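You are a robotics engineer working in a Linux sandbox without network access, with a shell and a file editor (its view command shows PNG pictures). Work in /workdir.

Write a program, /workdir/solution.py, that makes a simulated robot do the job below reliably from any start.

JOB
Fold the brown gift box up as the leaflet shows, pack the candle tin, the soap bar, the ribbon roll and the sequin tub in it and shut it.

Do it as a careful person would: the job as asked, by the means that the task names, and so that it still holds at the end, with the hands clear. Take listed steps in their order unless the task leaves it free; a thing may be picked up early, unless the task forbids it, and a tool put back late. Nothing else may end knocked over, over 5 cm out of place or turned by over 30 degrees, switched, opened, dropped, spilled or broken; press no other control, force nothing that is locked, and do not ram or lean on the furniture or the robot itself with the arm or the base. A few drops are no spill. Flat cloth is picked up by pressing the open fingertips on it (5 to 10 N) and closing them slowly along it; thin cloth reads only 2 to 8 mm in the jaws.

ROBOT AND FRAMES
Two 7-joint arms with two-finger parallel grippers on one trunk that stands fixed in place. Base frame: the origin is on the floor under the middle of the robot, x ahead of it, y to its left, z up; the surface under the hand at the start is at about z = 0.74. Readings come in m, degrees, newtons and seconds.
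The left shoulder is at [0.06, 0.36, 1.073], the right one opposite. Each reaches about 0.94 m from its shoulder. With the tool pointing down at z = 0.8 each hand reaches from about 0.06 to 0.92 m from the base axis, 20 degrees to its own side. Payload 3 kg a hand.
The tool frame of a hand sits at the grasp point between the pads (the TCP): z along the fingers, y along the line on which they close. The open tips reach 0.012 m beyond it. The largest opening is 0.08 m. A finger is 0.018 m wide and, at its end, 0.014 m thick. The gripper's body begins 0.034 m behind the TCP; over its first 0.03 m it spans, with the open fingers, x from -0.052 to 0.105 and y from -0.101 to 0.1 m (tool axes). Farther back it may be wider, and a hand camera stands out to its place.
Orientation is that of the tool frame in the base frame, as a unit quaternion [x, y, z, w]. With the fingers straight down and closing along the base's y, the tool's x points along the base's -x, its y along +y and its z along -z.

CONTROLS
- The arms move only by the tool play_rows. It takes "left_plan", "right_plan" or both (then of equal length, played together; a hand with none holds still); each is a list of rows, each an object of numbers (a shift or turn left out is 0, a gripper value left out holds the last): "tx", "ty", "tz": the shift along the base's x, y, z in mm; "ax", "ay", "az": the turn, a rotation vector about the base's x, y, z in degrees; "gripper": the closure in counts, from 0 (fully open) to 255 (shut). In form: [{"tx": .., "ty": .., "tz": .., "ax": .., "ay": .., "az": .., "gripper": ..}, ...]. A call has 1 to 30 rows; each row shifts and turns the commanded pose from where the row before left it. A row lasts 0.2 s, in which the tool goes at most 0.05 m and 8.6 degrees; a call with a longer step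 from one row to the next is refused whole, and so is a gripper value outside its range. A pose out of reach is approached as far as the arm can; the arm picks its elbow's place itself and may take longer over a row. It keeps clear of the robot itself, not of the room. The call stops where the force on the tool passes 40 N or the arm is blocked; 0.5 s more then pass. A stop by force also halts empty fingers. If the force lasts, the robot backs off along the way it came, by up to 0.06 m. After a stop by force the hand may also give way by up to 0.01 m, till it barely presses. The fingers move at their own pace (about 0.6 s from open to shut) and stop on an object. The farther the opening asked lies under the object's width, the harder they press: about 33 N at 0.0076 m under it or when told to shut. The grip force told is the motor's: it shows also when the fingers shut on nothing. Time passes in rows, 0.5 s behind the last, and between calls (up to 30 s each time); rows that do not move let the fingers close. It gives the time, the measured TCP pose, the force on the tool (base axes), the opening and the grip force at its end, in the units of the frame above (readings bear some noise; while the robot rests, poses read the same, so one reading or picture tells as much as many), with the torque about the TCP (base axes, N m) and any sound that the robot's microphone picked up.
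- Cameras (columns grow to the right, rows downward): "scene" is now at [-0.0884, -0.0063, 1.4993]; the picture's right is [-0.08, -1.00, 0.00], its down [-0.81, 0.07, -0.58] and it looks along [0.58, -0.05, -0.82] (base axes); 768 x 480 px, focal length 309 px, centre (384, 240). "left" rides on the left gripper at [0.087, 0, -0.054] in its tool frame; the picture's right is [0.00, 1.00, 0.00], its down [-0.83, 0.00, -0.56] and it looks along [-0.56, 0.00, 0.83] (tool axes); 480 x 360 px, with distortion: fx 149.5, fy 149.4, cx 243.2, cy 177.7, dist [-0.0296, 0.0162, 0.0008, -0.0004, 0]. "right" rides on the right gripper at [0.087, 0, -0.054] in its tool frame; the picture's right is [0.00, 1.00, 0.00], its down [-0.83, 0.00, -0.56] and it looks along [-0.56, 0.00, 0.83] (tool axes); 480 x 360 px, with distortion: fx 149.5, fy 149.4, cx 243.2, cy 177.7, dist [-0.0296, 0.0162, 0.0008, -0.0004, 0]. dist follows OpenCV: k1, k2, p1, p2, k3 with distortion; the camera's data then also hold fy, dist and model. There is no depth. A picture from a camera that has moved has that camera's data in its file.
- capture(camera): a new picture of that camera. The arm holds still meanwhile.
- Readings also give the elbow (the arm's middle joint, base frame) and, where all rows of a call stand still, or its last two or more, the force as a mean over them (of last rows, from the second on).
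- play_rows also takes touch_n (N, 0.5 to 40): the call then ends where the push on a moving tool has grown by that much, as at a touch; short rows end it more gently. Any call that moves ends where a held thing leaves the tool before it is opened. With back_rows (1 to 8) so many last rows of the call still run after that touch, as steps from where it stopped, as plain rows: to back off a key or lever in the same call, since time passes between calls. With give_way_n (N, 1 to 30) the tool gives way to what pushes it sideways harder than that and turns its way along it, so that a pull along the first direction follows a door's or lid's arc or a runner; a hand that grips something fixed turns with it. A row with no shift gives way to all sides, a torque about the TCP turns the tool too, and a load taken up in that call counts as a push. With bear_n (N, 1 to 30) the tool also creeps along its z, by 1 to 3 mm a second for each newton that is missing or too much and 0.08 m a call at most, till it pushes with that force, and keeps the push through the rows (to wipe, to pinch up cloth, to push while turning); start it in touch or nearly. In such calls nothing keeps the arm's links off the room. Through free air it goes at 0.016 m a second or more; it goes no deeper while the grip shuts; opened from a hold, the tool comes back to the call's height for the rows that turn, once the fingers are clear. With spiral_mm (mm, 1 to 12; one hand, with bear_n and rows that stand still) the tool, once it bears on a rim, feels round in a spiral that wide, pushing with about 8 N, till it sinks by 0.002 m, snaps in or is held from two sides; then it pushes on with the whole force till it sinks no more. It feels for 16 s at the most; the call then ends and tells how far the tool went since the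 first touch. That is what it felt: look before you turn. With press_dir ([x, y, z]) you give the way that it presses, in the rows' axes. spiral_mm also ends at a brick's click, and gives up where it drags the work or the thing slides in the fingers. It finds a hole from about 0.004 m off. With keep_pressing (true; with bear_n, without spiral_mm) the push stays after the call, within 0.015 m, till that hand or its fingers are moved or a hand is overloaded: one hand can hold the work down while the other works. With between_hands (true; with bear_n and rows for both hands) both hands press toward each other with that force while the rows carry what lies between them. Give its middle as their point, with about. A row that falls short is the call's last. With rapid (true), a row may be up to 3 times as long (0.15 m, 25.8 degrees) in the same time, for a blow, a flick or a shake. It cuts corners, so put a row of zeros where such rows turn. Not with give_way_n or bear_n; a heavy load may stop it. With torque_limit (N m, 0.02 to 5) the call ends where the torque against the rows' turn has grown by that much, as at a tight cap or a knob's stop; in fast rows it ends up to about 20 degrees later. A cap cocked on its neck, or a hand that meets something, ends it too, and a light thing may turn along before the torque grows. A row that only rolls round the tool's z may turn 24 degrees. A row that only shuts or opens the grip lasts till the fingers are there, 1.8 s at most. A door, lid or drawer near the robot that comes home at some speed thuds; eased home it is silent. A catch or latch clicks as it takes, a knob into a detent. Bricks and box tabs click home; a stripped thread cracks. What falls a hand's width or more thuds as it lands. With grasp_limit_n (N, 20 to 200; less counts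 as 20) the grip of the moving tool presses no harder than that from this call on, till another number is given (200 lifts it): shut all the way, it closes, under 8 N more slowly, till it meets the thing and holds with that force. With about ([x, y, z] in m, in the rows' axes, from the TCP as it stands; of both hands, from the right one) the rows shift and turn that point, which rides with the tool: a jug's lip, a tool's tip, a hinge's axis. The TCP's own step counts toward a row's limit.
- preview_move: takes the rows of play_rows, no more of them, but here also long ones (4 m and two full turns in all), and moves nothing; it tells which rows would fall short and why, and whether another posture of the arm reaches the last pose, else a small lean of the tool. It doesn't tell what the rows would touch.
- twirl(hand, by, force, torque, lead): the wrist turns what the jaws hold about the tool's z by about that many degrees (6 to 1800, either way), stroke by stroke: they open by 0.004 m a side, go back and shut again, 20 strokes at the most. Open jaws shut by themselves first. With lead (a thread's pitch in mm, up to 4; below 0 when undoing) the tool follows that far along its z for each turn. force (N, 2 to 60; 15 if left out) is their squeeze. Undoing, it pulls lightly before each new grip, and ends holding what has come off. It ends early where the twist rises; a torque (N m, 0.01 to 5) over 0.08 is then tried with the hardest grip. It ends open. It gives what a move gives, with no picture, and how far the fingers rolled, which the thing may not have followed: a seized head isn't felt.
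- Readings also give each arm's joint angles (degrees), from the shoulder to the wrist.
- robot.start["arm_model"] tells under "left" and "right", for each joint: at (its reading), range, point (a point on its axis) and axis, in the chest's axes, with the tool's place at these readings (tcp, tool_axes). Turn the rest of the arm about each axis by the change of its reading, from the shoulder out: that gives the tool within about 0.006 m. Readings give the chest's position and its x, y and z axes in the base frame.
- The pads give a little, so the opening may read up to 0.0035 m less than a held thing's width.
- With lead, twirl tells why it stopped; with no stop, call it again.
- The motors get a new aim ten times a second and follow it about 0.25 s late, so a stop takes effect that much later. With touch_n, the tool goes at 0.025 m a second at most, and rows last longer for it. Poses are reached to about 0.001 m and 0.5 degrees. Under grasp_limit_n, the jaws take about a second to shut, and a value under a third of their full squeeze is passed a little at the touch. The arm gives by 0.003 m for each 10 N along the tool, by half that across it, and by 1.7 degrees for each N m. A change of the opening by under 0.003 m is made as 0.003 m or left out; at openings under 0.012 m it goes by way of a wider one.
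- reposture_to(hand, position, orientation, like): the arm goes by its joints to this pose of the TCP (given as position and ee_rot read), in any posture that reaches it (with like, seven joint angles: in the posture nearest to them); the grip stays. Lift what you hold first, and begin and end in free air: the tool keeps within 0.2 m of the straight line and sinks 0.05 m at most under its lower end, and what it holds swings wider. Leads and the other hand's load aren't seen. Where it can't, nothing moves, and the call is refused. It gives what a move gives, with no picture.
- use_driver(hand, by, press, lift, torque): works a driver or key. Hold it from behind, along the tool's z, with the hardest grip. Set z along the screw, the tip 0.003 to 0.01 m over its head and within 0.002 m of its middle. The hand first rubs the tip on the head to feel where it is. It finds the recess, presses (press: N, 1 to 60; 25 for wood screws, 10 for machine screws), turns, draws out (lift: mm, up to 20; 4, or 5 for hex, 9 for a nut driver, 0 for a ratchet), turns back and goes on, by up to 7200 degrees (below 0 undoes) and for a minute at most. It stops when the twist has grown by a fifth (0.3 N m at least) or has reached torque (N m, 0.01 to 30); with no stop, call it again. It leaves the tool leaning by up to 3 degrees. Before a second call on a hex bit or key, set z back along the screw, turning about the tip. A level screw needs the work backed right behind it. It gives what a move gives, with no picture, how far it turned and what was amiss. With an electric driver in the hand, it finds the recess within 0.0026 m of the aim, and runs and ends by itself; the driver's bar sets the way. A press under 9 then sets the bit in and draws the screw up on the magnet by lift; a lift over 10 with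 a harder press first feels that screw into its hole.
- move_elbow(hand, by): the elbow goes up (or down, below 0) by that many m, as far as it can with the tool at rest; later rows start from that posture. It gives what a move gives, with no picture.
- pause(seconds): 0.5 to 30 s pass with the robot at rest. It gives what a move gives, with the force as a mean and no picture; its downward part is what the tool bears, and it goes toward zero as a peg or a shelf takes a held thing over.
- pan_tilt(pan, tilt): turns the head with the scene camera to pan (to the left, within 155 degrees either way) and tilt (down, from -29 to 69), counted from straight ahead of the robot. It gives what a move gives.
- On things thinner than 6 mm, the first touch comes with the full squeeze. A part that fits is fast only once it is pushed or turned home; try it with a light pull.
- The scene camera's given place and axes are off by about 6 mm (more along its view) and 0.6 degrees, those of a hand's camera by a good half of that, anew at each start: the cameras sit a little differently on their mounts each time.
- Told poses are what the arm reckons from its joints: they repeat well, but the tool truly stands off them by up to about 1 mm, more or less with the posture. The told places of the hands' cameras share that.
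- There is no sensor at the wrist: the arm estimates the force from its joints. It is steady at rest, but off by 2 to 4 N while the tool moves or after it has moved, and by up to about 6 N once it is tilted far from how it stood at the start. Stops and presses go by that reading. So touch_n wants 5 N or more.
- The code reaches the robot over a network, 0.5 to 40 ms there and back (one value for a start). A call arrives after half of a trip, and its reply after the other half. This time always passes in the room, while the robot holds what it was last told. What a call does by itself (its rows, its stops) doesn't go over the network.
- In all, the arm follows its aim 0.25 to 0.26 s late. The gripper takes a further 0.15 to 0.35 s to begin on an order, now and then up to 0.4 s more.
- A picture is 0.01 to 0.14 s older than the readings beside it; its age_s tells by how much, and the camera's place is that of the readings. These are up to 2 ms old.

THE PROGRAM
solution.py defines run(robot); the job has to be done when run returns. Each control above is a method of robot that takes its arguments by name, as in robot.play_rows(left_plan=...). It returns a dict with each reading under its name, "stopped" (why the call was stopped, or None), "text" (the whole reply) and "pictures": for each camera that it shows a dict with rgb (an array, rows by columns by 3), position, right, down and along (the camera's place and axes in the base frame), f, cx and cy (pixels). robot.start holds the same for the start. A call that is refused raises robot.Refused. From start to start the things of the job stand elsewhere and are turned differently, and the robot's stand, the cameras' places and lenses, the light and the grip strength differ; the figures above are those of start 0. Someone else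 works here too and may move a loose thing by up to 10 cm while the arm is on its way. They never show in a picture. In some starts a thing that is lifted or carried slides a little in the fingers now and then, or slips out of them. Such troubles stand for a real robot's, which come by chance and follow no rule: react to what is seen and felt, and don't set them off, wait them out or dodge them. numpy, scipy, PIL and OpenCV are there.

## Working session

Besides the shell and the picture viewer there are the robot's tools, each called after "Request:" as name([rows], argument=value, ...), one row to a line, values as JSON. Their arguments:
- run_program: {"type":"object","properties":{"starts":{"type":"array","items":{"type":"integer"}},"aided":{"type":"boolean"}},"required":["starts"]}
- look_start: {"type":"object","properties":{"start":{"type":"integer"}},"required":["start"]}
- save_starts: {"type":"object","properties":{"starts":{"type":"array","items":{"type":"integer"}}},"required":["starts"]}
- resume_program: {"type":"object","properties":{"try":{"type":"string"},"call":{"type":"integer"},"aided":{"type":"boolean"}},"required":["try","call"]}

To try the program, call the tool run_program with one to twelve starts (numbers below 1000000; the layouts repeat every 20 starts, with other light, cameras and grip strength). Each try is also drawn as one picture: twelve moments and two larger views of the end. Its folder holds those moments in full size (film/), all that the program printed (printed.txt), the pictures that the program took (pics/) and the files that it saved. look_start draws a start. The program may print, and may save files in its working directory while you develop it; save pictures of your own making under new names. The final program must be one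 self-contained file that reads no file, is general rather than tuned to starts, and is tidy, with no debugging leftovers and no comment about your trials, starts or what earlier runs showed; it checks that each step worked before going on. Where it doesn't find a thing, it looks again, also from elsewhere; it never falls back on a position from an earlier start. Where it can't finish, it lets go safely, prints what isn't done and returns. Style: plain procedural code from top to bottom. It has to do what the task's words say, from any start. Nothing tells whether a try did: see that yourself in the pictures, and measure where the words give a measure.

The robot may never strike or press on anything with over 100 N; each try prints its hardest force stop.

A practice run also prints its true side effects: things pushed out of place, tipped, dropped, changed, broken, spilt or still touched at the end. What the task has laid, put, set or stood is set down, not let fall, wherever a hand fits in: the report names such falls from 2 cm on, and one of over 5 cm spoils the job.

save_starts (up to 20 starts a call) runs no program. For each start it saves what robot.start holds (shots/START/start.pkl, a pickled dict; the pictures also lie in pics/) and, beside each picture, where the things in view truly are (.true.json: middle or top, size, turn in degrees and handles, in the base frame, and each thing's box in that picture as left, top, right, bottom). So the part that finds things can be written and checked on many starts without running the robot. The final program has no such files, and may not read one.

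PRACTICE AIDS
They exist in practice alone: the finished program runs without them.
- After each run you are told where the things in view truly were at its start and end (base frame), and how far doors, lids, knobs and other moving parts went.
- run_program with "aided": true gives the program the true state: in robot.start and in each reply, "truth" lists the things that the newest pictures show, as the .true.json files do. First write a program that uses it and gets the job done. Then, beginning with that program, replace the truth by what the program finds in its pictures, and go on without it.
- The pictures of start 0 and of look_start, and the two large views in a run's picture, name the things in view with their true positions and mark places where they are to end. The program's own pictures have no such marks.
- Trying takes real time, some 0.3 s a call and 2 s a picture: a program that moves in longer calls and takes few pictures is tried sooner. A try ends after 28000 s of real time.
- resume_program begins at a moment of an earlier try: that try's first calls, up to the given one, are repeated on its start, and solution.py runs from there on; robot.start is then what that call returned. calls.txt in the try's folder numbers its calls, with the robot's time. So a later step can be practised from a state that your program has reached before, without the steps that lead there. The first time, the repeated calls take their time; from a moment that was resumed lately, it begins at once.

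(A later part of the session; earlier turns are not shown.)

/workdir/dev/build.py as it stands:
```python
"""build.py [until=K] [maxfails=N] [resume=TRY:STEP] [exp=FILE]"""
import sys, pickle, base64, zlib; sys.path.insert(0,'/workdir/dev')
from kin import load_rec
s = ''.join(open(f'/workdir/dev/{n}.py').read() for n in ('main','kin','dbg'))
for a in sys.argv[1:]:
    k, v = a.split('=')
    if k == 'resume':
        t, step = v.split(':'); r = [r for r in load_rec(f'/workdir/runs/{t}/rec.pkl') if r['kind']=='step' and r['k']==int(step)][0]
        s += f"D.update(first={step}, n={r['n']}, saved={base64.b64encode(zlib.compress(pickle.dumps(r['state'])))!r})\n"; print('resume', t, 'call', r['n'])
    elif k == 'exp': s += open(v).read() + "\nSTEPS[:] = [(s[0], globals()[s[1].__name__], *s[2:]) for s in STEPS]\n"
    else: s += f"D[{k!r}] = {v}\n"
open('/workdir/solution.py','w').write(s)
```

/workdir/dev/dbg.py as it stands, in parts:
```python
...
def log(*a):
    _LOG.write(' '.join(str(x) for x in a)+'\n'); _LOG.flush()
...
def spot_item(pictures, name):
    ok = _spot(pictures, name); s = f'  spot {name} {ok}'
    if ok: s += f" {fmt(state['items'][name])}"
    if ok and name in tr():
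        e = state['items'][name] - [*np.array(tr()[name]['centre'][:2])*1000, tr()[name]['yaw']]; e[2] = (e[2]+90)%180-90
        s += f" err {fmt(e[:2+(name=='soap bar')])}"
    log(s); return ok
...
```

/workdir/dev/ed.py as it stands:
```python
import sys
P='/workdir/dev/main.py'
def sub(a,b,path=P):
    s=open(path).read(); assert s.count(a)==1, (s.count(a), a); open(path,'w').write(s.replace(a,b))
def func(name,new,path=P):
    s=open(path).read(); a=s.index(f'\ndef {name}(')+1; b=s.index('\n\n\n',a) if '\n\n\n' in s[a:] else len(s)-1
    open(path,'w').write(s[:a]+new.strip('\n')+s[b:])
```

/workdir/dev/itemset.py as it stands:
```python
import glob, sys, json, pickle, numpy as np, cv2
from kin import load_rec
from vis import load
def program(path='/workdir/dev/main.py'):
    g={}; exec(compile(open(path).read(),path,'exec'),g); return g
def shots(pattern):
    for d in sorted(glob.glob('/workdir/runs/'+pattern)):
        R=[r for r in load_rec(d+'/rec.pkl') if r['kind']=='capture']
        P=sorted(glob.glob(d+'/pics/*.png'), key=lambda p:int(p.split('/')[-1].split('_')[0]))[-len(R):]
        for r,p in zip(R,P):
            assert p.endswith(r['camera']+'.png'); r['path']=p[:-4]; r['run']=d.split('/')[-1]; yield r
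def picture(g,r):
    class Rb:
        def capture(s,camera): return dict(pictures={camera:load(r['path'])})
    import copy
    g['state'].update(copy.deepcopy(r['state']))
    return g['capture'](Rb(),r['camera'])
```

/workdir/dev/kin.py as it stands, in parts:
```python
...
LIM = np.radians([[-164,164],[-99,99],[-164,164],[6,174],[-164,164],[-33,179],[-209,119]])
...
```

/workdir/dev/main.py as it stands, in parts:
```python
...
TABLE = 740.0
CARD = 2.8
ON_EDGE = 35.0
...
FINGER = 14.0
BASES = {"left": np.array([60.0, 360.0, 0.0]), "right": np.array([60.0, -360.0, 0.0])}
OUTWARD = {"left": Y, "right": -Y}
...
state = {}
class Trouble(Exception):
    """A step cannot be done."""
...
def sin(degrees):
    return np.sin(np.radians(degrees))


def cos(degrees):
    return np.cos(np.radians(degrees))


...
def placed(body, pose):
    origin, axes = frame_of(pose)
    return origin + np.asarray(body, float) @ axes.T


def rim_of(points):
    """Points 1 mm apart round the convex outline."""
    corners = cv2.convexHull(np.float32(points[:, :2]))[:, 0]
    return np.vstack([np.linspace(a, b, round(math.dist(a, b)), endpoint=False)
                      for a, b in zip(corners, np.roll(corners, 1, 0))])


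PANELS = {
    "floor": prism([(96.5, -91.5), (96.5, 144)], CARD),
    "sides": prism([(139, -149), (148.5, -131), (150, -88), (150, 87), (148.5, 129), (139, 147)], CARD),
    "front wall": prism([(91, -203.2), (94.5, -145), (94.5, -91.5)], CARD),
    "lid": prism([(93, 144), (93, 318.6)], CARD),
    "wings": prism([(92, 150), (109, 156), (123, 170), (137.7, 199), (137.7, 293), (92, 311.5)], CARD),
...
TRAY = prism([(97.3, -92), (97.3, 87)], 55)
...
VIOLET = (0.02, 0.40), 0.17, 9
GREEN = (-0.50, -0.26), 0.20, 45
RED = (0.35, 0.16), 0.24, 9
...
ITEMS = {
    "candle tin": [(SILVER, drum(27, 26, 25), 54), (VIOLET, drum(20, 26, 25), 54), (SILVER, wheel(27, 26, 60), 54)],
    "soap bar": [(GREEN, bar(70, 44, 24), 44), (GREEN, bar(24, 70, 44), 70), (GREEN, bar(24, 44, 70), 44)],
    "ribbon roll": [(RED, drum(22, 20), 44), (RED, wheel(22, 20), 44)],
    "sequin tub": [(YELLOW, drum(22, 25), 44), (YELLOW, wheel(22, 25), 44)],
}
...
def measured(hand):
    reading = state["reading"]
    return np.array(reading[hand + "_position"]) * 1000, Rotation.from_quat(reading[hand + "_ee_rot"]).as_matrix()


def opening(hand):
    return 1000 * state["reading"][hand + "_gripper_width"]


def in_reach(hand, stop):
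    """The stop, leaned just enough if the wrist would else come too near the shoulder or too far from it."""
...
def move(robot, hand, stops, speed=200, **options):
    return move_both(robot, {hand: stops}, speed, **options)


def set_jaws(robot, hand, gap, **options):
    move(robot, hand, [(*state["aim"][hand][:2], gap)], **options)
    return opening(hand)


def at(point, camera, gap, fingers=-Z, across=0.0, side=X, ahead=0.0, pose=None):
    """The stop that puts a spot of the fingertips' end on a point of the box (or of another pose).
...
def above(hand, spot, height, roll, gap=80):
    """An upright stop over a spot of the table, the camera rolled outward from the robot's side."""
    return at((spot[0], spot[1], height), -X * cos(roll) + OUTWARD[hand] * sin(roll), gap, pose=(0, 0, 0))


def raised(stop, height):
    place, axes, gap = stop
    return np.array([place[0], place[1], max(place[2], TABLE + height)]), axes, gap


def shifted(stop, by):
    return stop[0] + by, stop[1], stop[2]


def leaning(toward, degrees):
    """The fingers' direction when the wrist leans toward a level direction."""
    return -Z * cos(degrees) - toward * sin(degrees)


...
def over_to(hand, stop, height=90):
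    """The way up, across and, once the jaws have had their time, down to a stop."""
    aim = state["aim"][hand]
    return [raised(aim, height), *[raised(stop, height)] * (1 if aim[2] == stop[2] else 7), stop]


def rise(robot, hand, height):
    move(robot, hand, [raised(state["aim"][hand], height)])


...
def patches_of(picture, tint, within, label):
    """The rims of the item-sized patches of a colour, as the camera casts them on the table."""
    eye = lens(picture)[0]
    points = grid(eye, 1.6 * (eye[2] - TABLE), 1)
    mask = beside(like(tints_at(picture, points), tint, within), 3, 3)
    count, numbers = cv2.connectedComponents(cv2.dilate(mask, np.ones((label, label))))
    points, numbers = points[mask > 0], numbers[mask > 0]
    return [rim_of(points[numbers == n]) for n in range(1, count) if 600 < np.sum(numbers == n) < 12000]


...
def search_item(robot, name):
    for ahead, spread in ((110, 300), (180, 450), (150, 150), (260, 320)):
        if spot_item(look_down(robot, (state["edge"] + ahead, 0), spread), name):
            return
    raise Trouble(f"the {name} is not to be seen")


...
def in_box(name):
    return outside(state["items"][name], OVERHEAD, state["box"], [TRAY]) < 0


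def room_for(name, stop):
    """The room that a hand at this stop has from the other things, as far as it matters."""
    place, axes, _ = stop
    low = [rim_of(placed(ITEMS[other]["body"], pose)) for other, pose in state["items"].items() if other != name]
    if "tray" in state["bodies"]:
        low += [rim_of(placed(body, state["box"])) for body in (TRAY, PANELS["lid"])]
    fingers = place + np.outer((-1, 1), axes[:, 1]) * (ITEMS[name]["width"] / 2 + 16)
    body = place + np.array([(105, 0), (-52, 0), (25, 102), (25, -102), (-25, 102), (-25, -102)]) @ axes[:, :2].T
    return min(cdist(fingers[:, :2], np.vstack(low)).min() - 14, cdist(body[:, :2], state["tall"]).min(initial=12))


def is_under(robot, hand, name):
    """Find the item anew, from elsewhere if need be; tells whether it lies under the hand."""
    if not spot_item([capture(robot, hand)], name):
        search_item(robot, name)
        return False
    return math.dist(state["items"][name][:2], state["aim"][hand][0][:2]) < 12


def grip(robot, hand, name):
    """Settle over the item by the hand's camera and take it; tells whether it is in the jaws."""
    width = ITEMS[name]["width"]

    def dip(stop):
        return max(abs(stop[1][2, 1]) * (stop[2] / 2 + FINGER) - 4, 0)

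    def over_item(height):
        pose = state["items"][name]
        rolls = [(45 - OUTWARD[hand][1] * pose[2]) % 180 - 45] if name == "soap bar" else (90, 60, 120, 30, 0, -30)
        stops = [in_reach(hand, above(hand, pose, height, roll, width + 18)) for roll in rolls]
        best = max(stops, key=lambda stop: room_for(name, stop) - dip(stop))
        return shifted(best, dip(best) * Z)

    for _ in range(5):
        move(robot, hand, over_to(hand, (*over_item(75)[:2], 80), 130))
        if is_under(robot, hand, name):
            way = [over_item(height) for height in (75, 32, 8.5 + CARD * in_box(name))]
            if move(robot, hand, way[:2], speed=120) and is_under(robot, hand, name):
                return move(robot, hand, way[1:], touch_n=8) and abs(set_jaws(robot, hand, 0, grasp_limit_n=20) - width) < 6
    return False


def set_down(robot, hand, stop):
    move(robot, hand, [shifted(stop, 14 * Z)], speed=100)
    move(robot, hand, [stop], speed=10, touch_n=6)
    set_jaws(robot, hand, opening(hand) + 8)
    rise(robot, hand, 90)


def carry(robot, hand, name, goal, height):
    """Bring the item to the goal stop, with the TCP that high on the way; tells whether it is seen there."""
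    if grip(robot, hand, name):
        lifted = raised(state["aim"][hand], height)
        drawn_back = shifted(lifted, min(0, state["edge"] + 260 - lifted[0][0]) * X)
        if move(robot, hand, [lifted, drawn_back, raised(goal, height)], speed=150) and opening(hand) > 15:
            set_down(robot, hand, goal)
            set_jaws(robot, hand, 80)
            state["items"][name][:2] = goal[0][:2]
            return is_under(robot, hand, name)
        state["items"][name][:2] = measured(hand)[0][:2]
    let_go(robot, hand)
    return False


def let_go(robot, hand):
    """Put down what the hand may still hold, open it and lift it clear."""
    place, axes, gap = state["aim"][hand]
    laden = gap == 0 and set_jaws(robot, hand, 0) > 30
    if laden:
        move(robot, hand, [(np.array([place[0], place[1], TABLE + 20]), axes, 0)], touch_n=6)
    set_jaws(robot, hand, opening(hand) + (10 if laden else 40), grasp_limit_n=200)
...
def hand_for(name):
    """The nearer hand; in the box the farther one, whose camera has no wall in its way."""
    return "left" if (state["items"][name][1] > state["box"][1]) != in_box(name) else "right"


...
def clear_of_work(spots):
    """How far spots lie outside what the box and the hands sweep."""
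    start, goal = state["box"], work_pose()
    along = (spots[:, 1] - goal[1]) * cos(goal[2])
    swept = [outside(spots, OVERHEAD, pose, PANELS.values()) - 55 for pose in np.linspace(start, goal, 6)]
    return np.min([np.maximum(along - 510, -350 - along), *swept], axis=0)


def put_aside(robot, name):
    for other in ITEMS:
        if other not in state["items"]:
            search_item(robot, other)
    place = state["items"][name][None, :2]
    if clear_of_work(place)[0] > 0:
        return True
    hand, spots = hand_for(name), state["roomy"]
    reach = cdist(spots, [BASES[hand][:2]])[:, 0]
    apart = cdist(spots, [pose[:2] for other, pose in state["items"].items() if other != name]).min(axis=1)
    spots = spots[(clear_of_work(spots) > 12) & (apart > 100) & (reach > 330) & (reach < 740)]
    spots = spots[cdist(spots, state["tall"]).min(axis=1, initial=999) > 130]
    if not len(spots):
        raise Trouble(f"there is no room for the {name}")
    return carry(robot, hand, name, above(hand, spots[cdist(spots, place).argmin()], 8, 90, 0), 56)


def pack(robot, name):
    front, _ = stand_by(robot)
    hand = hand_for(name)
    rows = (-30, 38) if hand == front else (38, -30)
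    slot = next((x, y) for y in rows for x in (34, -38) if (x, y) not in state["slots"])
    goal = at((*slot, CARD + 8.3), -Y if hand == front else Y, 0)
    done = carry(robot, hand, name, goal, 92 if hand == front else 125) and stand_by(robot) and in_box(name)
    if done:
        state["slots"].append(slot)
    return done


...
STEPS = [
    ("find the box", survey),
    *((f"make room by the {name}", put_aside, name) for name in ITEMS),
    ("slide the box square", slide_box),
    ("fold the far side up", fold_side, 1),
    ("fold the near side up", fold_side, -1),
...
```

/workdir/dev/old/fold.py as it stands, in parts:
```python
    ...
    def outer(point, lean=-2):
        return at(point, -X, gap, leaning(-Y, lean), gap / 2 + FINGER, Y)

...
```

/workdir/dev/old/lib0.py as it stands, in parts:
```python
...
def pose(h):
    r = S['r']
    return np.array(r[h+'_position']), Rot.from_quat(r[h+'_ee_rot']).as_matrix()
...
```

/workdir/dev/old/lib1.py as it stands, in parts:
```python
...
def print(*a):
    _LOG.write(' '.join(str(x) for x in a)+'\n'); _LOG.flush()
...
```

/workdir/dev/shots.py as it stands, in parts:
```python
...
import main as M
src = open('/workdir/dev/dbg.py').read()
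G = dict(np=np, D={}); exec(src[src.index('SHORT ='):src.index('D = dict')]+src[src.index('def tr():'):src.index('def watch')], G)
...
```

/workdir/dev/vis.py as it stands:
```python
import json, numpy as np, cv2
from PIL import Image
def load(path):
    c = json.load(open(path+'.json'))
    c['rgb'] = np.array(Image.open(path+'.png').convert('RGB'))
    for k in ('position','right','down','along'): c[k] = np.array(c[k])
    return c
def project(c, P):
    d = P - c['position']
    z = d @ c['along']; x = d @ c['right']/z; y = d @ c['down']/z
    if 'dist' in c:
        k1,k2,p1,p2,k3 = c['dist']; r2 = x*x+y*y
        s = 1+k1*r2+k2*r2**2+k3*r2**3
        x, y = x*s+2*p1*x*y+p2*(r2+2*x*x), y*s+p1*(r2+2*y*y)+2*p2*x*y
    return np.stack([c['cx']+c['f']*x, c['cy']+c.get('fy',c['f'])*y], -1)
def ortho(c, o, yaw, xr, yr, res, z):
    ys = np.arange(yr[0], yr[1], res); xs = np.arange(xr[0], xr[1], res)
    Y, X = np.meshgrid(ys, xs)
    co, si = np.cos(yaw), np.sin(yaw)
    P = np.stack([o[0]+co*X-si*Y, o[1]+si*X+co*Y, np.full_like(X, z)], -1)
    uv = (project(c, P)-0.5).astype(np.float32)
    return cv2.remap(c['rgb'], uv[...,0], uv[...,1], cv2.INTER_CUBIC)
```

```bash
cd /workdir; dev/py - <<'E'
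from itemset import *
from vis import project
from PIL import Image
g=program(); O=pickle.load(open('/tmp/O.pkl','rb'))
bad={(o[6]):o for o in O if o[3]=='FALSE' or (o[1]=='flat' and o[2]=='mid' and o[4]>5)}
K=[]
for run in sorted({p.split('/')[3] for p in bad}):
  for r in shots(run):
    if r['path'] in bad:
        name=bad[r['path']][0]; p=picture(g,r); g['spot_item']([p],name); v=g['state']['items'][name]
        print(name,r['path'][14:],r['where'],round(bad[r['path']][4],1),v.round(1))
        im=p['rgb'].copy(); cv2.circle(im,tuple(project(p,np.array([v[0],v[1],740+v[4]])/1000).astype(int).tolist()),4,(255,0,0),2); K.append(im)
K=K[:6]; K+= [K[0]*0]*(-len(K)%3)
Image.fromarray(np.vstack([np.hstack(K[i:i+3]) for i in range(0,len(K),3)])).save('/tmp/a.png')
E
```

```text
sequin tub 079_start35/pics/571_left is_under/capture 5.2 [410.   14.9 111.8  44.   25. ]
ribbon roll 079_start36/pics/562_left is_under/capture 5.3 [391.3  31.8  50.1  44.   20. ]
soap bar 079_start38/pics/019_right is_under/capture 20.7 [ 752.4 -357.1   68.6   44.    24. ]
sequin tub 081_start31/pics/594_left is_under/capture 5.4 [398.8  89.6  74.9  44.   25. ]
sequin tub 081_start31/pics/603_left is_under/capture 5.5 [398.6  89.5 178.5  44.   25. ]
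soap bar 083_start100/pics/472_right is_under/capture 10.8 [ 494.1 -517.8  268.8   44.    24. ]
candle tin 095_start109/pics/121_right views/capture 260.4 [ 453.8 -357.3  147.3   54.    54. ]
```

View /tmp/a.png

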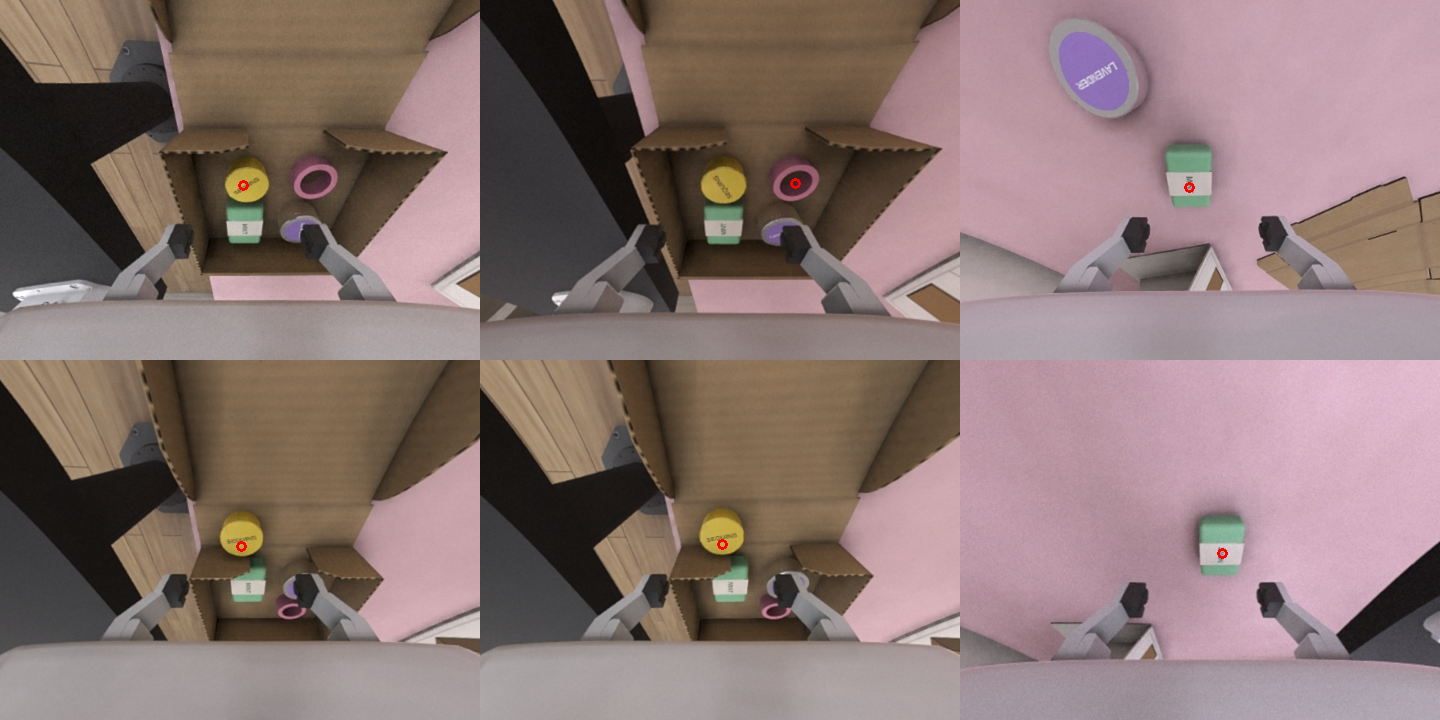

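```bash
cd /workdir; cat > /tmp/ev4.py <<'E'
from itemset import *
src=open('/workdir/dev/main.py').read()
S=[]
for pat in ('095_*','094_*','083_*','079_*','093_*'):
  for r in shots(pat):
    if r['camera']!='scene' and 'is_under' in r['where']:
        t=[t for t in r['truth'] if t['name']=='soap bar']; j=json.load(open(r['path']+'.json'))
        if t and j['position'][2]<0.875:
            d=(np.array(t[0]['centre'])-j['position'])@np.c_[j['right'],j['down'],j['along']]
            if abs(d[0]/d[2])<0.2 and abs(d[1]/d[2])<0.35: S.append((r,np.array(t[0]['centre'])*1000))
for a,b in (('',45),(' + 40',45),('',55),(' + 40',55)):
    g={}; exec(src.replace('1.6 * (eye[2] - TABLE)','1.6 * (eye[2] - TABLE)'+a).replace('0.20, 45',f'0.20, {b}'),g); e=[]
    for r,c in S:
        ok=g['spot_item']([picture(g,r)],'soap bar'); e.append(np.hypot(*(g['state']['items']['soap bar'][:2]-c[:2])) if ok else 99)
    print(a,b,len(e),np.median(e).round(1),np.sort(e)[-8:].round(1))
E
dev/py /tmp/ev4.py
```

```text
 45 38 2.6 [6.5 6.5 6.9 7.5 7.6 7.6 7.9 8.5]
 + 40 45 38 1.5 [1.9 1.9 2.1 2.2 2.4 2.4 2.6 2.6]
 55 38 2.6 [6.5 6.5 6.9 7.5 7.6 7.6 7.9 8.5]
 + 40 55 38 1.5 [1.9 1.9 2.1 2.2 2.4 2.4 2.6 2.6]
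```

```bash
cd /workdir; dev/py - <<'E'
from ed import *
sub('1.6 * (eye[2] - TABLE), 1)','1.6 * (eye[2] - TABLE) + 40, 1)')
func('room_for','''
def room_for(name, stop):
    """The room that a hand at this stop has from the other things, as far as it matters."""
    place, axes, gap = stop
    low = [rim_of(placed(ITEMS[other][0][1], pose)) for other, pose in state["items"].items() if other != name]
    if "tray" in state["bodies"]:
        low += [rim_of(placed(body, state["box"])) for body in (TRAY, PANELS["lid"])]
    fingers = place + np.outer((-1, 1), axes[:, 1]) * (gap + FINGER) / 2
    body = place + np.array([(105, 0), (-52, 0), (25, 102), (25, -102), (-25, 102), (-25, -102)]) @ axes[:, :2].T
    return min(cdist(fingers[:, :2], np.vstack(low)).min() - 14, cdist(body[:, :2], state["tall"]).min(initial=12))
''')
func('grip','''
def grip(robot, hand, name):
    """Settle over the item by the hand's camera and take it; tells whether it is in the jaws."""
    def dip(stop):
        return max(abs(stop[1][2, 1]) * (stop[2] / 2 + FINGER) - 4, 0)

    def over_item(by):
        *spot, yaw, width, top = state["items"][name]
        is_round = name != "soap bar" and top < ON_EDGE
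        rolls = (90, 60, 120, 30, 0, -30) if is_round else [(45 - OUTWARD[hand][1] * yaw) % 180 - 45]
        height = max(top + by, 8.5) + CARD * in_box(name)
        stops = [in_reach(hand, above(hand, spot, height, roll, width + 18)) for roll in rolls]
        best = max(stops, key=lambda stop: room_for(name, stop) - dip(stop))
        return shifted(best, dip(best) * Z)

    for _ in range(5):
        move(robot, hand, over_to(hand, (*over_item(50)[:2], 80), 130))
        if (is_under(robot, hand, name) and move(robot, hand, [over_item(50), over_item(8)], speed=120)
                and is_under(robot, hand, name)):
            return (move(robot, hand, [over_item(8), over_item(-34)], touch_n=8)
                    and abs(set_jaws(robot, hand, 0, grasp_limit_n=20) - state["items"][name][3]) < 6)
        if hand != hand_for(name):
            break
    return False
''')
func('carry','''
def carry(robot, hand, name, goal, height):
    """Bring the item to the goal stop, with the TCP that high on the way; tells whether it is seen there.

    An item that has fallen on edge is instead put on a free spot, so far aslant that it lies down.
    """
    if grip(robot, hand, name):
        top, out = state["items"][name][4], OUTWARD[hand]
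        if top > ON_EDGE:
            goal, height = at((*free_spot(name), (top - 22) * sin(45)), out, 0, leaning(-out, 45), pose=(0, 0, 0)), 110
        lifted = raised(state["aim"][hand], height)
        drawn_back = shifted(lifted, min(0, state["edge"] + 260 - lifted[0][0]) * X)
        if move(robot, hand, [lifted, drawn_back, raised(goal, height)], speed=150) and opening(hand) > 15:
            set_down(robot, hand, goal)
            set_jaws(robot, hand, 80)
            state["items"][name][:2] = goal[0][:2]
            return is_under(robot, hand, name) and top < ON_EDGE
        state["items"][name][:2] = measured(hand)[0][:2]
    let_go(robot, hand)
    return False
''')
func('put_aside','''
def free_spot(name):
    """The spot nearest to the item that is out of the way, in easy reach and clear of the other things."""
    hand, spots = hand_for(name), state["roomy"]
    reach = cdist(spots, [BASES[hand][:2]])[:, 0]
    apart = cdist(spots, [pose[:2] for other, pose in state["items"].items() if other != name]).min(axis=1)
    spots = spots[(clear_of_work(spots) > 12) & (apart > 100) & (reach > 330) & (reach < 740) & (spots @ OUTWARD[hand][:2] > 0)]
    spots = spots[cdist(spots, state["tall"]).min(axis=1, initial=999) > 130]
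    if not len(spots):
        raise Trouble(f"there is no room for the {name}")
    return spots[cdist(spots, [state["items"][name][:2]]).argmin()]


def put_aside(robot, name):
    for other in ITEMS:
        if other not in state["items"]:
            search_item(robot, other)
    if clear_of_work(state["items"][name][None, :2])[0] > 0:
        return True
    hand = hand_for(name)
    return carry(robot, hand, name, above(hand, free_spot(name), 8, 90, 0), 56)
''')
sub('92 if hand == front else 125','92')
sub("e = state['items'][name] - [","e = state['items'][name][:3] - [",'/workdir/dev/dbg.py')
E
cat > /tmp/e.py <<'E'

def stand_up(robot, name, lean, side):
    """Practice only: leave the item on edge, then let put_aside's carry deal with it."""
    hand = hand_for(name)
    other = 'left' if hand == 'right' else 'right'
    move(robot, other, over_to(other, above(other, 450 * X + 400 * OUTWARD[other], 275, 0), 200))
    if not grip(robot, hand, name):
        let_go(robot, hand); return False
    place, axes, _ = state['aim'][hand]
    cam = -X * cos(side) + OUTWARD[hand] * sin(side)
    def stop(lean, h, gap):
        s = at((0, 0, 0), cam, gap, leaning(-cam, lean), pose=(0, 0, 0))
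        return np.array([place[0], place[1], TABLE + h]), s[1], gap
    rise(robot, hand, 60)
    move(robot, hand, [stop(0, 60, 0), stop(40, 60, 0), stop(lean, 60, 0)])
    move(robot, hand, [stop(lean, 30, 0)], touch_n=8)
    set_jaws(robot, hand, 80)
    rise(robot, hand, 100)
    move(robot, hand, [stop(0, 110, 80)])
    return True

def shift(robot, name):
    hand = hand_for(name)
    return carry(robot, hand, name, above(hand, free_spot(name), 8, 90, 0), 56)

def flip(robot, name):
    """Practice only: lay an item on edge down the other way round."""
    hand = hand_for(name)
    if grip(robot, hand, name):
        place, axes, _ = state['aim'][hand]
        rise(robot, hand, 50)
        for roll in (90, 0, -80):
            move(robot, hand, [raised(above(hand, place, 30, roll, 0), 50)])
        set_down(robot, hand, (place, state['aim'][hand][1], 0))
        return True

STEPS[1:] = [s for n, lean, side in zip(ITEMS, (74, 80, 70, 70), (90, 90, 60, 120)) for s in [('x', stand_up, n, lean, side), *[('x', flip, n)] * (n[0] in 'c'), ('x', shift, n)]]
E
python3 dev/build.py maxfails=12 exp=/tmp/e.py
```

```text
(no output)
```

Request:
run_program(starts=[129,127,120], aided=true)

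```text
start 129: the program ran to its end; ended at 270 s after 184 calls; force stops 1, the hardest at 40 N; side effects: none; picture: runs/096_start129/film.png
truly, at the start (base frame, m): brown gift box middle [0.554, -0.063, 0.741], turned 167.0 degrees; candle tin middle [0.618, -0.514, 0.753], turned -13.0 degrees; brown gift box inside top [0.554, -0.065, 0.743], turned 167.0 degrees; soap bar middle [0.401, -0.49, 0.752], turned 167.0 degrees; ribbon roll middle [0.372, 0.219, 0.75], turned 139.0 degrees; sequin tub middle [0.421, 0.382, 0.752], turned -159.0 degrees; brown gift box inner wall middle [0.593, 0.11, 0.741], turned to -0.0 degrees (shut 90.0, open 0.0); brown gift box wall top middle [0.587, 0.081, 0.741], turned to -0.0 degrees (shut 90.0, open 0.0); brown gift box front wall middle [0.58, 0.052, 0.741], turned to -0.0 degrees (shut 90.0, open 0.0); brown gift box right front ear middle [0.46, 0.078, 0.741], turned to -0.0 degrees (shut 90.0, open 0.0); brown gift box left front ear middle [0.7, 0.025, 0.741], turned to -0.0 degrees (shut 90.0, open 0.0); brown gift box lid flap middle [0.481, -0.395, 0.741], turned to 0.0 degrees (shut 90.0, open 0.0); brown gift box left lid wing middle [0.613, -0.317, 0.741], turned to 0.0 degrees (shut 90.0, open 0.0); brown gift box lid middle [0.504, -0.289, 0.741], turned to 0.0 degrees (shut 90.0, open 0.0); brown gift box right side middle [0.434, -0.037, 0.741], turned to 0.0 degrees (shut 90.0, open 0.0); brown gift box left side middle [0.675, -0.09, 0.741], turned to 0.0 degrees (shut 90.0, open 0.0)
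truly, at the end (base frame, m): brown gift box middle [0.554, -0.063, 0.741], turned 167.0 degrees; candle tin middle [0.586, -0.517, 0.767], turned 172.0 degrees; brown gift box inside top [0.554, -0.065, 0.743], turned 167.0 degrees; soap bar middle [0.404, -0.524, 0.752], turned 90.0 degrees; ribbon roll middle [0.521, 0.366, 0.75], turned -149.0 degrees; sequin tub middle [0.423, 0.393, 0.762], turned 155.0 degrees; brown gift box lid flap middle [0.481, -0.395, 0.741], turned to 0.0 degrees (shut 90.0, open 0.0); brown gift box lid middle [0.504, -0.289, 0.741], turned to 0.0 degrees (shut 90.0, open 0.0); brown gift box right lid wing middle [0.393, -0.268, 0.741], turned to 0.0 degrees (shut 90.0, open 0.0); brown gift box right front ear middle [0.46, 0.078, 0.741], turned to -0.0 degrees (shut 90.0, open 0.0); brown gift box inner wall middle [0.593, 0.11, 0.741], turned to -0.0 degrees (shut 90.0, open 0.0); brown gift box left lid wing middle [0.613, -0.317, 0.741], turned to 0.0 degrees (shut 90.0, open 0.0); brown gift box wall top middle [0.587, 0.081, 0.741], turned to -0.0 degrees (shut 90.0, open 0.0); brown gift box back wall middle [0.529, -0.179, 0.741], turned to -0.0 degrees (shut 90.0, open 0.0); brown gift box front wall middle [0.58, 0.052, 0.741], turned to -0.0 degrees (shut 90.0, open 0.0); brown gift box right back ear middle [0.409, -0.151, 0.741], turned to 0.0 degrees (shut 90.0, open 0.0)
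truly, parts that move: brown gift box inner wall turns from 90 (shut) to 0 (open) degrees: -0 at the start, -0 to -0 on the way, -0 at the end; brown gift box wall top turns from 90 (shut) to 0 (open) degrees: -0 at the start, -0 to -0 on the way, -0 at the end; brown gift box front wall turns from 90 (shut) to 0 (open) degrees: -0 at the start, -0 to -0 on the way, -0 at the end; brown gift box right front ear turns from 90 (shut) to 0 (open) degrees: -0 at the start, -0 to -0 on the way, -0 at the end; brown gift box left front ear turns from 90 (shut) to 0 (open) degrees: -0 at the start, -0 to -0 on the way, -0 at the end; brown gift box lid flap turns from 90 (shut) to 0 (open) degrees: 0 at the start, 0 to 0 on the way, 0 at the end; brown gift box left lid wing turns from 90 (shut) to 0 (open) degrees: 0 at the start, 0 to 0 on the way, 0 at the end; brown gift box lid turns from 90 (shut) to 0 (open) degrees: 0 at the start, 0 to 0 on the way, 0 at the end
The box is folded, packed and shut.

start 127: the program ran to its end; ended at 275 s after 187 calls; force stops 1, the hardest at 40 N; side effects: none; picture: runs/096_start127/film.png
truly, at the start (base frame, m): brown gift box middle [0.684, -0.043, 0.741], turned -17.0 degrees; candle tin middle [0.677, -0.326, 0.753], turned 0.0 degrees; brown gift box inside top [0.685, -0.041, 0.743], turned -17.0 degrees; soap bar middle [0.706, -0.418, 0.752], turned -162.0 degrees; ribbon roll middle [0.677, 0.436, 0.75], turned 160.0 degrees; sequin tub middle [0.639, 0.35, 0.752], turned 156.0 degrees; brown gift box left back ear middle [0.602, 0.106, 0.741], turned to 0.0 degrees (shut 90.0, open 0.0); brown gift box left lid wing middle [0.647, 0.215, 0.741], turned to 0.0 degrees (shut 90.0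, open 0.0); brown gift box left side middle [0.567, -0.006, 0.741], turned to 0.0 degrees (shut 90.0, open 0.0); brown gift box left front ear middle [0.532, -0.118, 0.741], turned to -0.0 degrees (shut 90.0, open 0.0); brown gift box inner wall middle [0.631, -0.212, 0.741], turned to -0.0 degrees (shut 90.0, open 0.0); brown gift box wall top middle [0.64, -0.184, 0.741], turned to -0.0 degrees (shut 90.0, open 0.0); brown gift box front wall middle [0.649, -0.155, 0.741], turned to -0.0 degrees (shut 90.0, open 0.0); brown gift box back wall middle [0.72, 0.07, 0.741], turned to -0.0 degrees (shut 90.0, open 0.0); brown gift box lid middle [0.754, 0.178, 0.741], turned to 0.0 degrees (shut 90.0, open 0.0); brown gift box lid flap middle [0.787, 0.281, 0.741], turned to 0.0 degrees (shut 90.0, open 0.0)
truly, at the end (base frame, m): brown gift box middle [0.684, -0.043, 0.742], turned -17.0 degrees; candle tin middle [0.602, -0.427, 0.753], turned 167.0 degrees; brown gift box inside top [0.685, -0.041, 0.743], turned -17.0 degrees; soap bar middle [0.71, -0.424, 0.752], turned 90.0 degrees; ribbon roll middle [0.674, 0.467, 0.75], turned -165.0 degrees; sequin tub middle [0.784, 0.475, 0.761], turned 157.0 degrees; brown gift box lid flap middle [0.787, 0.281, 0.741], turned to 0.0 degrees (shut 90.0, open 0.0); brown gift box left lid wing middle [0.647, 0.215, 0.741], turned to 0.0 degrees (shut 90.0, open 0.0); brown gift box lid middle [0.754, 0.178, 0.741], turned to 0.0 degrees (shut 90.0, open 0.0); brown gift box right lid wing middle [0.863, 0.147, 0.741], turned to 0.0 degrees (shut 90.0, open 0.0); brown gift box inner wall middle [0.631, -0.212, 0.742], turned to -0.0 degrees (shut 90.0, open 0.0); brown gift box wall top middle [0.64, -0.184, 0.742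], turned to -0.0 degrees (shut 90.0, open 0.0); brown gift box back wall middle [0.72, 0.07, 0.741], turned to -0.0 degrees (shut 90.0, open 0.0); brown gift box left front ear middle [0.532, -0.118, 0.741], turned to 0.0 degrees (shut 90.0, open 0.0); brown gift box left back ear middle [0.602, 0.106, 0.742], turned to 0.0 degrees (shut 90.0, open 0.0); brown gift box front wall middle [0.649, -0.155, 0.742], turned to 0.0 degrees (shut 90.0, open 0.0)
truly, parts that move: brown gift box left back ear turns from 90 (shut) to 0 (open) degrees: 0 at the start, 0 to 0 on the way, 0 at the end; brown gift box left lid wing turns from 90 (shut) to 0 (open) degrees: 0 at the start, 0 to 0 on the way, 0 at the end; brown gift box left side turns from 90 (shut) to 0 (open) degrees: 0 at the start, 0 to 0 on the way, -0 at the end; brown gift box left front ear turns from 90 (shut) to 0 (open) degrees: -0 at the start, -0 to -0 on the way, 0 at the end; brown gift box inner wall turns from 90 (shut) to 0 (open) degrees: -0 at the start, -0 to -0 on the way, -0 at the end; brown gift box wall top turns from 90 (shut) to 0 (open) degrees: -0 at the start, -0 to -0 on the way, -0 at the end; brown gift box front wall turns from 90 (shut) to 0 (open) degrees: -0 at the start, -0 to -0 on the way, 0 at the end; brown gift box back wall turns from 90 (shut) to 0 (open) degrees: -0 at the start, -0 to -0 on the way, -0 at the end
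The box is folded, packed and shut.

start 120: the program ran to its end; ended at 317 s after 223 calls; force stops 0; side effects: none; picture: runs/096_start120/film.png
truly, at the start (base frame, m): brown gift box middle [0.424, -0.176, 0.741], turned 0.0 degrees; candle tin middle [0.391, -0.443, 0.753], turned -52.0 degrees; brown gift box inside top [0.424, -0.175, 0.743], turned 0.0 degrees; soap bar middle [0.513, -0.528, 0.752], turned -93.0 degrees; ribbon roll middle [0.441, 0.303, 0.75], turned -176.0 degrees; sequin tub middle [0.361, 0.258, 0.752], turned 78.0 degrees; brown gift box inner wall middle [0.423, -0.354, 0.741], turned to -0.0 degrees (shut 90.0, open 0.0); brown gift box wall top middle [0.423, -0.324, 0.741], turned to -0.0 degrees (shut 90.0, open 0.0); brown gift box front wall middle [0.423, -0.294, 0.741], turned to -0.0 degrees (shut 90.0, open 0.0); brown gift box left front ear middle [0.3, -0.293, 0.741], turned to -0.0 degrees (shut 90.0, open 0.0); brown gift box right front ear middle [0.546, -0.294, 0.741], turned to -0.0 degrees (shut 90.0, open 0.0); gift box leaflet middle [0.727, -0.123, 0.873], turned -94.0 degrees; brown gift box left side middle [0.301, -0.176, 0.741], turned to 0.0 degrees (shut 90.0, open 0.0); brown gift box right lid wing middle [0.538, 0.058, 0.741], turned to 0.0 degrees (shut 90.0, open 0.0); brown gift box right back ear middle [0.548, -0.059, 0.741], turned to 0.0 degrees (shut 90.0, open 0.0); brown gift box right side middle [0.547, -0.177, 0.741], turned to 0.0 degrees (shut 90.0, open 0.0)
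truly, at the end (base frame, m): 
truly, parts that move: brown gift box inner wall turns from 90 (shut) to 0 (open) degrees: -0 at the start, -0 to -0 on the way, -0 at the end; brown gift box wall top turns from 90 (shut) to 0 (open) degrees: -0 at the start, -0 to -0 on the way, -0 at the end; brown gift box front wall turns from 90 (shut) to 0 (open) degrees: -0 at the start, -0 to -0 on the way, 0 at the end; brown gift box left front ear turns from 90 (shut) to 0 (open) degrees: -0 at the start, -0 to -0 on the way, 0 at the end; brown gift box right front ear turns from 90 (shut) to 0 (open) degrees: -0 at the start, -0 to -0 on the way, -0 at the end; brown gift box left side turns from 90 (shut) to 0 (open) degrees: 0 at the start, 0 to 0 on the way, 0 at the end; brown gift box right lid wing turns from 90 (shut) to 0 (open) degrees: 0 at the start, 0 to 0 on the way, 0 at the end; brown gift box right back ear turns from 90 (shut) to 0 (open) degrees: 0 at the start, 0 to 0 on the way, 0 at the end
The box is folded, packed and shut.
```

```bash
cd /workdir; cat > /tmp/il.sh <<'E'
for d in /workdir/runs/$1_*; do echo "## $d"; awk '/^== [0-9]/{on=($3!="survey")} on' $d/log.txt | grep -E '^==|spot|\]/|!!|IKERR|LIM [0-3] ' | sed -E 's/ \|.*//; s/ t=[0-9]+//; s/^([0-9]+) [a-z_]+\//\1 /; s/; the commanded.*//; s/\(the readings.*//; s/the force on the tool//; s/ LIM [4-9] ..//; s/ SWING.*//; s/spot ([a-z]{4})[a-z]* [a-z]* /\1 /' | grep -v "as much as"| cut -c1-130; done
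E
bash /tmp/il.sh 096 | awk '/^== [0-9]/{on=($3=="shift")} /^##/||on||/!!/' | head -150
```

```text
## /workdir/runs/096_start120
== 3 shift candle tin
  cand True [376.2 -437.6 102.9 54.0 54.0] err [-0.8 3.4]
  cand True [378.8 -449.2 174.8 54.0 26.0] err [1.8 -8.2]
45 grip r [-44.1 -274.4 20.2] F[1.0 -0.7 1.2] w=71.9 LIM 0 r3 IKERR 6
46 set_jaws r [-44.1 -274.4 20.1] F[1.0 -0.7 1.1] w=53.9 LIM 2 r3
47 carry r [-46.4 -278.5 55.8] F[1.7 0.8 0.9] w=53.9 cand[-47.3 -271.1 62.0]/88
48 set_down r [-46.3 -278.1 34.4] F[-0.5 0.5 0.2] w=53.9 cand[-47.3 -270.1 40.0]/88
49 set_down r [-46.3 -278.3 20.0] F[0.4 -0.3 3.0] w=53.9 cand[-47.3 -270.1 26.0]/88
  cand True [378.0 -453.9 106.3 54.0 26.0] err [2.0 -8.9]
== 5 shift soap bar
  soap True [515.9 -533.4 94.1 44.0 70.0] err [-1.1 -1.4 -1.9]
  soap True [516.0 -533.1 95.6 44.0 70.0] err [-1.0 -1.1 -0.4]
73 carry r [87.8 -350.2 110.1] F[2.7 0.7 1.5] w=44.0 soap[88.0 -359.6 100.0]/135
74 set_down r [88.1 -349.9 56.7] F[3.6 0.6 1.4] w=44.0 soap[89.0 -358.6 47.0]/135
75 set_down r [88.0 -350.3 42.9] F[3.0 -1.0 4.0] w=44.0 soap[88.0 -359.6 33.0]/135
  soap True [509.9 -536.6 90.0 44.0 24.0]
== FAILED
== 5 shift soap bar
  soap True [510.6 -537.9 90.3 44.0 24.0]
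  soap True [510.8 -537.6 90.1 44.0 24.0]
89 set_jaws r [88.2 -362.6 20.8] F[0.1 0.0 0.8] w=43.7 soap[89.0 -360.6 12.0]/180
90 carry r [89.6 -358.4 56.0] F[-0.3 -0.3 -0.5] w=43.7 soap[90.0 -356.6 47.0]/180
91 set_down r [89.9 -358.7 34.2] F[-0.1 -0.4 0.4] w=43.7 soap[90.0 -357.6 26.0]/180
92 set_down r [89.5 -359.1 20.5] F[-1.3 0.2 1.1] w=43.7 soap[90.0 -357.6 12.0]/180
  soap True [512.0 -534.4 90.0 44.0 24.0] err [-1.0 -1.4 0.0]
== 7 shift ribbon roll
  ribb True [438.7 300.9 118.3 44.0 44.0] err [0.7 -0.1]
  ribb True [438.4 300.7 117.5 44.0 44.0] err [0.4 -0.3]
116 carry l [12.9 695.9 109.7] F[-2.0 1.7 0.7] w=40.9 ribb[13.3 696.1 110.0]/135
117 set_down l [12.8 696.0 37.3] F[-2.8 2.0 -0.3] w=40.9 ribb[12.3 696.1 37.0]/135
118 set_down l [12.9 695.2 23.6] F[-1.9 0.3 0.3] w=40.9 ribb[12.3 696.1 24.0]/135
119 set_jaws l [12.9 695.3 23.6] F[-1.9 0.4 0.3] w=48.7 ribb[13.3 679.1 10.0]/180
  ribb True [441.0 503.3 137.8 44.0 20.0] err [1.0 -0.7]
== FAILED
== 7 shift ribbon roll
  ribb True [441.0 503.4 180.1 44.0 20.0] err [1.0 -0.6]
  ribb True [441.3 501.4 90.1 44.0 20.0] err [1.3 -2.6]
132 set_jaws l [14.8 676.2 20.4] F[-0.6 -0.5 -0.2] w=40.6 ribb[15.3 678.1 10.0]/180
133 carry l [13.1 702.6 56.2] F[-1.5 -1.7 -1.7] w=40.6 ribb[13.2 705.1 46.0]/180
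134 set_down l [13.7 703.1 33.9] F[-0.2 0.5 -1.0] w=40.6 ribb[13.2 706.1 23.0]/180
135 set_down l [13.6 703.1 20.3] F[-0.5 -0.1 0.0] w=40.6 ribb[13.2 706.1 10.0]/180
  ribb True [440.9 530.2 181.0 44.0 20.0]
== 9 shift sequin tub
  sequ True [345.0 265.3 60.9 44.0 44.0]
  sequ True [344.0 265.3 61.2 44.0 44.0]
  sequ True [338.9 256.1 148.6 44.0 25.0]
  sequ True [335.0 550.1 58.4 44.0 44.0]
== FAILED
== 9 shift sequin tub
  sequ True [335.2 550.3 57.9 44.0 44.0]
  sequ True [330.2 539.4 58.9 44.0 25.0]
  sequ True [335.4 549.5 58.7 44.0 44.0]
  sequ True [328.9 539.8 148.2 44.0 25.0]
== FAILED
== 9 shift sequin tub
  sequ True [244.2 603.7 56.1 44.0 44.0]
  sequ True [245.3 602.7 56.1 44.0 44.0]
  sequ True [244.0 601.0 59.3 44.0 44.0]
  sequ True [329.0 535.8 83.1 44.0 25.0]
== FAILED
== 9 shift sequin tub
  sequ True [328.6 537.1 88.6 44.0 25.0]
  sequ True [329.3 537.1 181.1 44.0 25.0]
  sequ True [340.2 536.0 179.9 44.0 25.0]
== end {}
## /workdir/runs/096_start127
== 3 shift candle tin
  cand True [689.8 -319.9 103.9 54.0 54.0] err [-2.2 2.1]
  cand True [690.9 -319.6 102.2 54.0 54.0] err [-1.1 2.4]
  cand True [689.8 -318.9 103.3 54.0 54.0] err [-2.2 3.1]
47 carry r [34.3 -382.2 110.2] F[-0.7 0.3 1.5] w=51.7 cand[36.5 -388.2 108.0]/43
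48 set_down r [34.4 -381.5 45.4] F[-0.9 -1.3 1.5] w=51.7 cand[36.2 -387.2 43.0]/43
49 set_down r [34.0 -382.4 31.1] F[-0.9 -0.5 2.3] w=51.7 cand[36.5 -388.2 29.0]/43
50 set_jaws r [34.1 -382.3 31.1] F[-0.8 -0.6 2.9] w=59.7 cand[34.0 -370.1 13.0]/0
  cand True [605.9 -405.8 135.5 54.0 26.0] err [-0.1 0.2]
== FAILED
== 3 shift candle tin
  cand True [606.0 -406.3 91.8 54.0 26.0] err [-0.0 -0.3]
  cand True [605.8 -405.7 180.1 54.0 26.0] err [-0.2 0.3]
64 carry r [36.3 -390.8 55.9] F[-1.0 0.3 0.6] w=52.8 cand[36.5 -391.3 48.0]/0
65 set_down r [36.7 -390.7 34.5] F[-1.4 -0.1 0.1] w=52.8 cand[37.5 -391.0 27.0]/0
66 set_down r [36.4 -390.7 20.6] F[-1.8 -0.0 1.5] w=52.8 cand[36.5 -391.3 13.0]/0
  cand True [602.8 -427.5 90.0 54.0 26.0] err [0.8 -0.5]
== 5 shift soap bar
  soap True [704.2 -419.6 89.7 44.0 70.0] err [-1.8 -0.6 -0.3]
  soap True [706.0 -421.2 90.1 44.0 70.0] err [-0.0 -2.2 0.1]
90 carry r [137.5 -349.9 110.5] F[-0.6 -0.4 1.1] w=44.1 soap[139.9 -356.7 100.0]/135
91 set_down r [137.6 -349.8 56.1] F[-0.9 -0.6 1.4] w=44.1 soap[139.9 -356.7 46.0]/135
92 set_down r [137.9 -349.5 43.8] F[-1.0 -0.8 6.1] w=44.1 soap[139.9 -356.7 33.0]/135
93 set_jaws r [137.9 -349.4 43.7] F[-1.2 -1.0 2.2] w=52.1 soap[140.5 -358.6 12.0]/180
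  soap True [711.5 -427.9 89.7 44.0 24.0] err [0.5 -0.9 -0.3]
== FAILED
== 5 shift soap bar
  soap True [711.7 -428.2 90.0 44.0 24.0] err [0.7 -1.2 0.0]
  soap True [711.4 -430.0 269.7 44.0 24.0] err [0.4 -3.0 -0.3]
107 carry r [139.7 -358.1 56.0] F[1.1 0.1 0.1] w=43.7 soap[138.3 -355.1 48.0]/180
108 set_down r [139.5 -358.2 34.4] F[-0.2 -1.4 2.1] w=43.7 soap[138.3 -355.1 26.0]/180
109 set_down r [139.5 -358.6 20.1] F[-1.3 0.2 2.0] w=43.7 soap[138.6 -356.0 12.0]/180
  soap True [710.3 -425.3 89.9 44.0 24.0] err [0.3 -1.3 -0.1]
== 7 shift ribbon roll
  ribb True [676.8 435.9 118.7 44.0 44.0] err [-0.2 -1.1]
  ribb True [677.2 436.0 118.7 44.0 44.0] err [0.2 -1.0]
133 carry l [-160.1 473.0 110.5] F[0.4 -3.5 0.7] w=40.7 ribb[-159.9 474.7 111.0]/135
134 set_down l [-160.2 473.1 38.0] F[-1.4 -1.1 -0.6] w=40.7 ribb[-160.8 474.4 38.0]/135
135 set_down l [-160.6 473.3 24.1] F[0.2 -1.3 -0.2] w=40.7 ribb[-160.8 474.4 24.0]/135
136 set_jaws l [-160.6 473.3 24.1] F[0.1 -1.2 -0.1] w=48.6 ribb[-156.6 461.0 10.0]/180
  ribb True [674.4 443.5 95.4 44.0 20.0] err [0.4 -0.5]
== FAILED
== 7 shift ribbon roll
  ribb True [674.2 442.8 89.1 44.0 20.0] err [0.2 -1.2]
  ribb True [673.7 442.6 87.4 44.0 20.0] err [-0.3 -1.4]
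150 carry l [-162.6 480.2 55.8] F[-1.5 -0.4 -0.8] w=40.7 ribb[-163.2 482.0 45.0]/180
151 set_down l [-163.3 480.7 34.2] F[-0.3 1.5 1.3] w=40.7 ribb[-163.5 483.0 23.0]/180
152 set_down l [-162.5 481.1 20.8] F[-2.7 -1.0 0.2] w=40.7 ribb[-163.5 483.0 10.0]/180
  !! ['stopped in row 7 (left hand):  passed its limit at 40 N 
  ribb True [674.0 466.2 89.2 44.0 20.0] err [0.0 -0.8]
== 9 shift sequin tub
  sequ True [630.8 353.3 58.7 44.0 44.0] err [-0.2 -0.7]
  sequ True [624.3 344.1 147.9 44.0 25.0] err [-6.7 -9.9]
177 set_jaws l [-173.8 350.4 20.1] F[-0.0 0.7 -2.0] w=45.6 sequ[-175.1 359.8 21.0]/87
178 carry l [-59.4 513.2 56.4] F[-0.7 0.3 -2.5] w=45.2 sequ[-60.7 522.7 57.0]/87
179 set_down l [-59.8 513.0 33.6] F[1.1 -0.6 0.5] w=45.2 sequ[-61.0 523.7 35.0]/87
180 set_down l [-59.3 513.5 20.3] F[-0.4 -0.4 2.4] w=45.2 sequ[-61.0 523.7 21.0]/87
  sequ True [784.1 474.3 67.8 44.0 44.0] err [0.1 -0.7]
== end {'flap': 0.0, 'Lw': 0.0, 'lid': 0.0, 'Rw': 0.0, 'in': -0.0, 'top': -0.0, 'bw': -0.0, 'Lfe': 0.0, 'Lbe': 0.0, 'fw': 0.0}
## /workdir/runs/096_start129
== 3 shift candle tin
  cand True [625.6 -524.2 97.3 54.0 26.0] err [1.6 -10.2]
  cand True [625.4 -516.6 177.2 54.0 26.0] err [1.4 -2.6]
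45 carry r [125.6 435.6 62.5] F[-0.8 1.1 9.4] w=18.6 cand[125.4 425.0 26.0]/89
  !! ['stopped in row 4 (right hand): the held thing left the tool
46 set_jaws r [126.1 435.9 64.9] F[-1.4 1.1 12.7] w=0.0 cand[129.3 424.1 26.0]/88
47 set_jaws r [126.1 435.7 64.7] F[-1.1 0.2 0.6] w=39.9 cand[115.2 425.2 26.0]/88
== FAILED
== 3 shift candle tin
  cand True [572.4 -500.1 78.3 54.0 54.0] err [-0.6 2.9]
  cand True [572.9 -501.3 80.0 54.0 54.0] err [-0.1 1.7]
  cand True [571.7 -511.4 181.3 54.0 26.0] err [-1.3 -8.4]
61 carry r [130.8 443.1 56.5] F[0.3 1.0 0.0] w=54.0 cand[130.8 435.1 62.0]/88
62 set_down r [130.6 443.0 35.0] F[-0.4 -0.2 0.6] w=54.0 cand[130.8 435.1 40.0]/88
63 set_down r [131.2 442.7 20.9] F[0.1 1.0 1.0] w=54.0 cand[130.8 435.1 26.0]/88
  cand True [585.6 -513.4 81.8 54.0 54.0] err [-0.4 3.6]
== 5 shift soap bar
  soap True [398.6 -492.6 91.0 44.0 70.0] err [-2.4 0.4 0.0]
  soap True [400.2 -493.7 91.1 44.0 70.0] err [-0.8 -0.7 0.1]
87 carry r [-48.0 475.7 110.1] F[-0.4 2.9 0.0] w=44.1 soap[-46.0 483.1 99.0]/135
88 set_down r [-47.6 476.1 56.4] F[1.1 2.0 0.5] w=44.1 soap[-45.8 484.0 46.0]/135
89 set_down r [-47.7 475.4 43.8] F[0.2 2.7 3.7] w=44.1 soap[-46.0 483.1 33.0]/135
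90 set_jaws r [-47.5 475.6 42.8] F[0.6 2.5 0.8] w=52.1 soap[-45.4 486.0 12.0]/180
```

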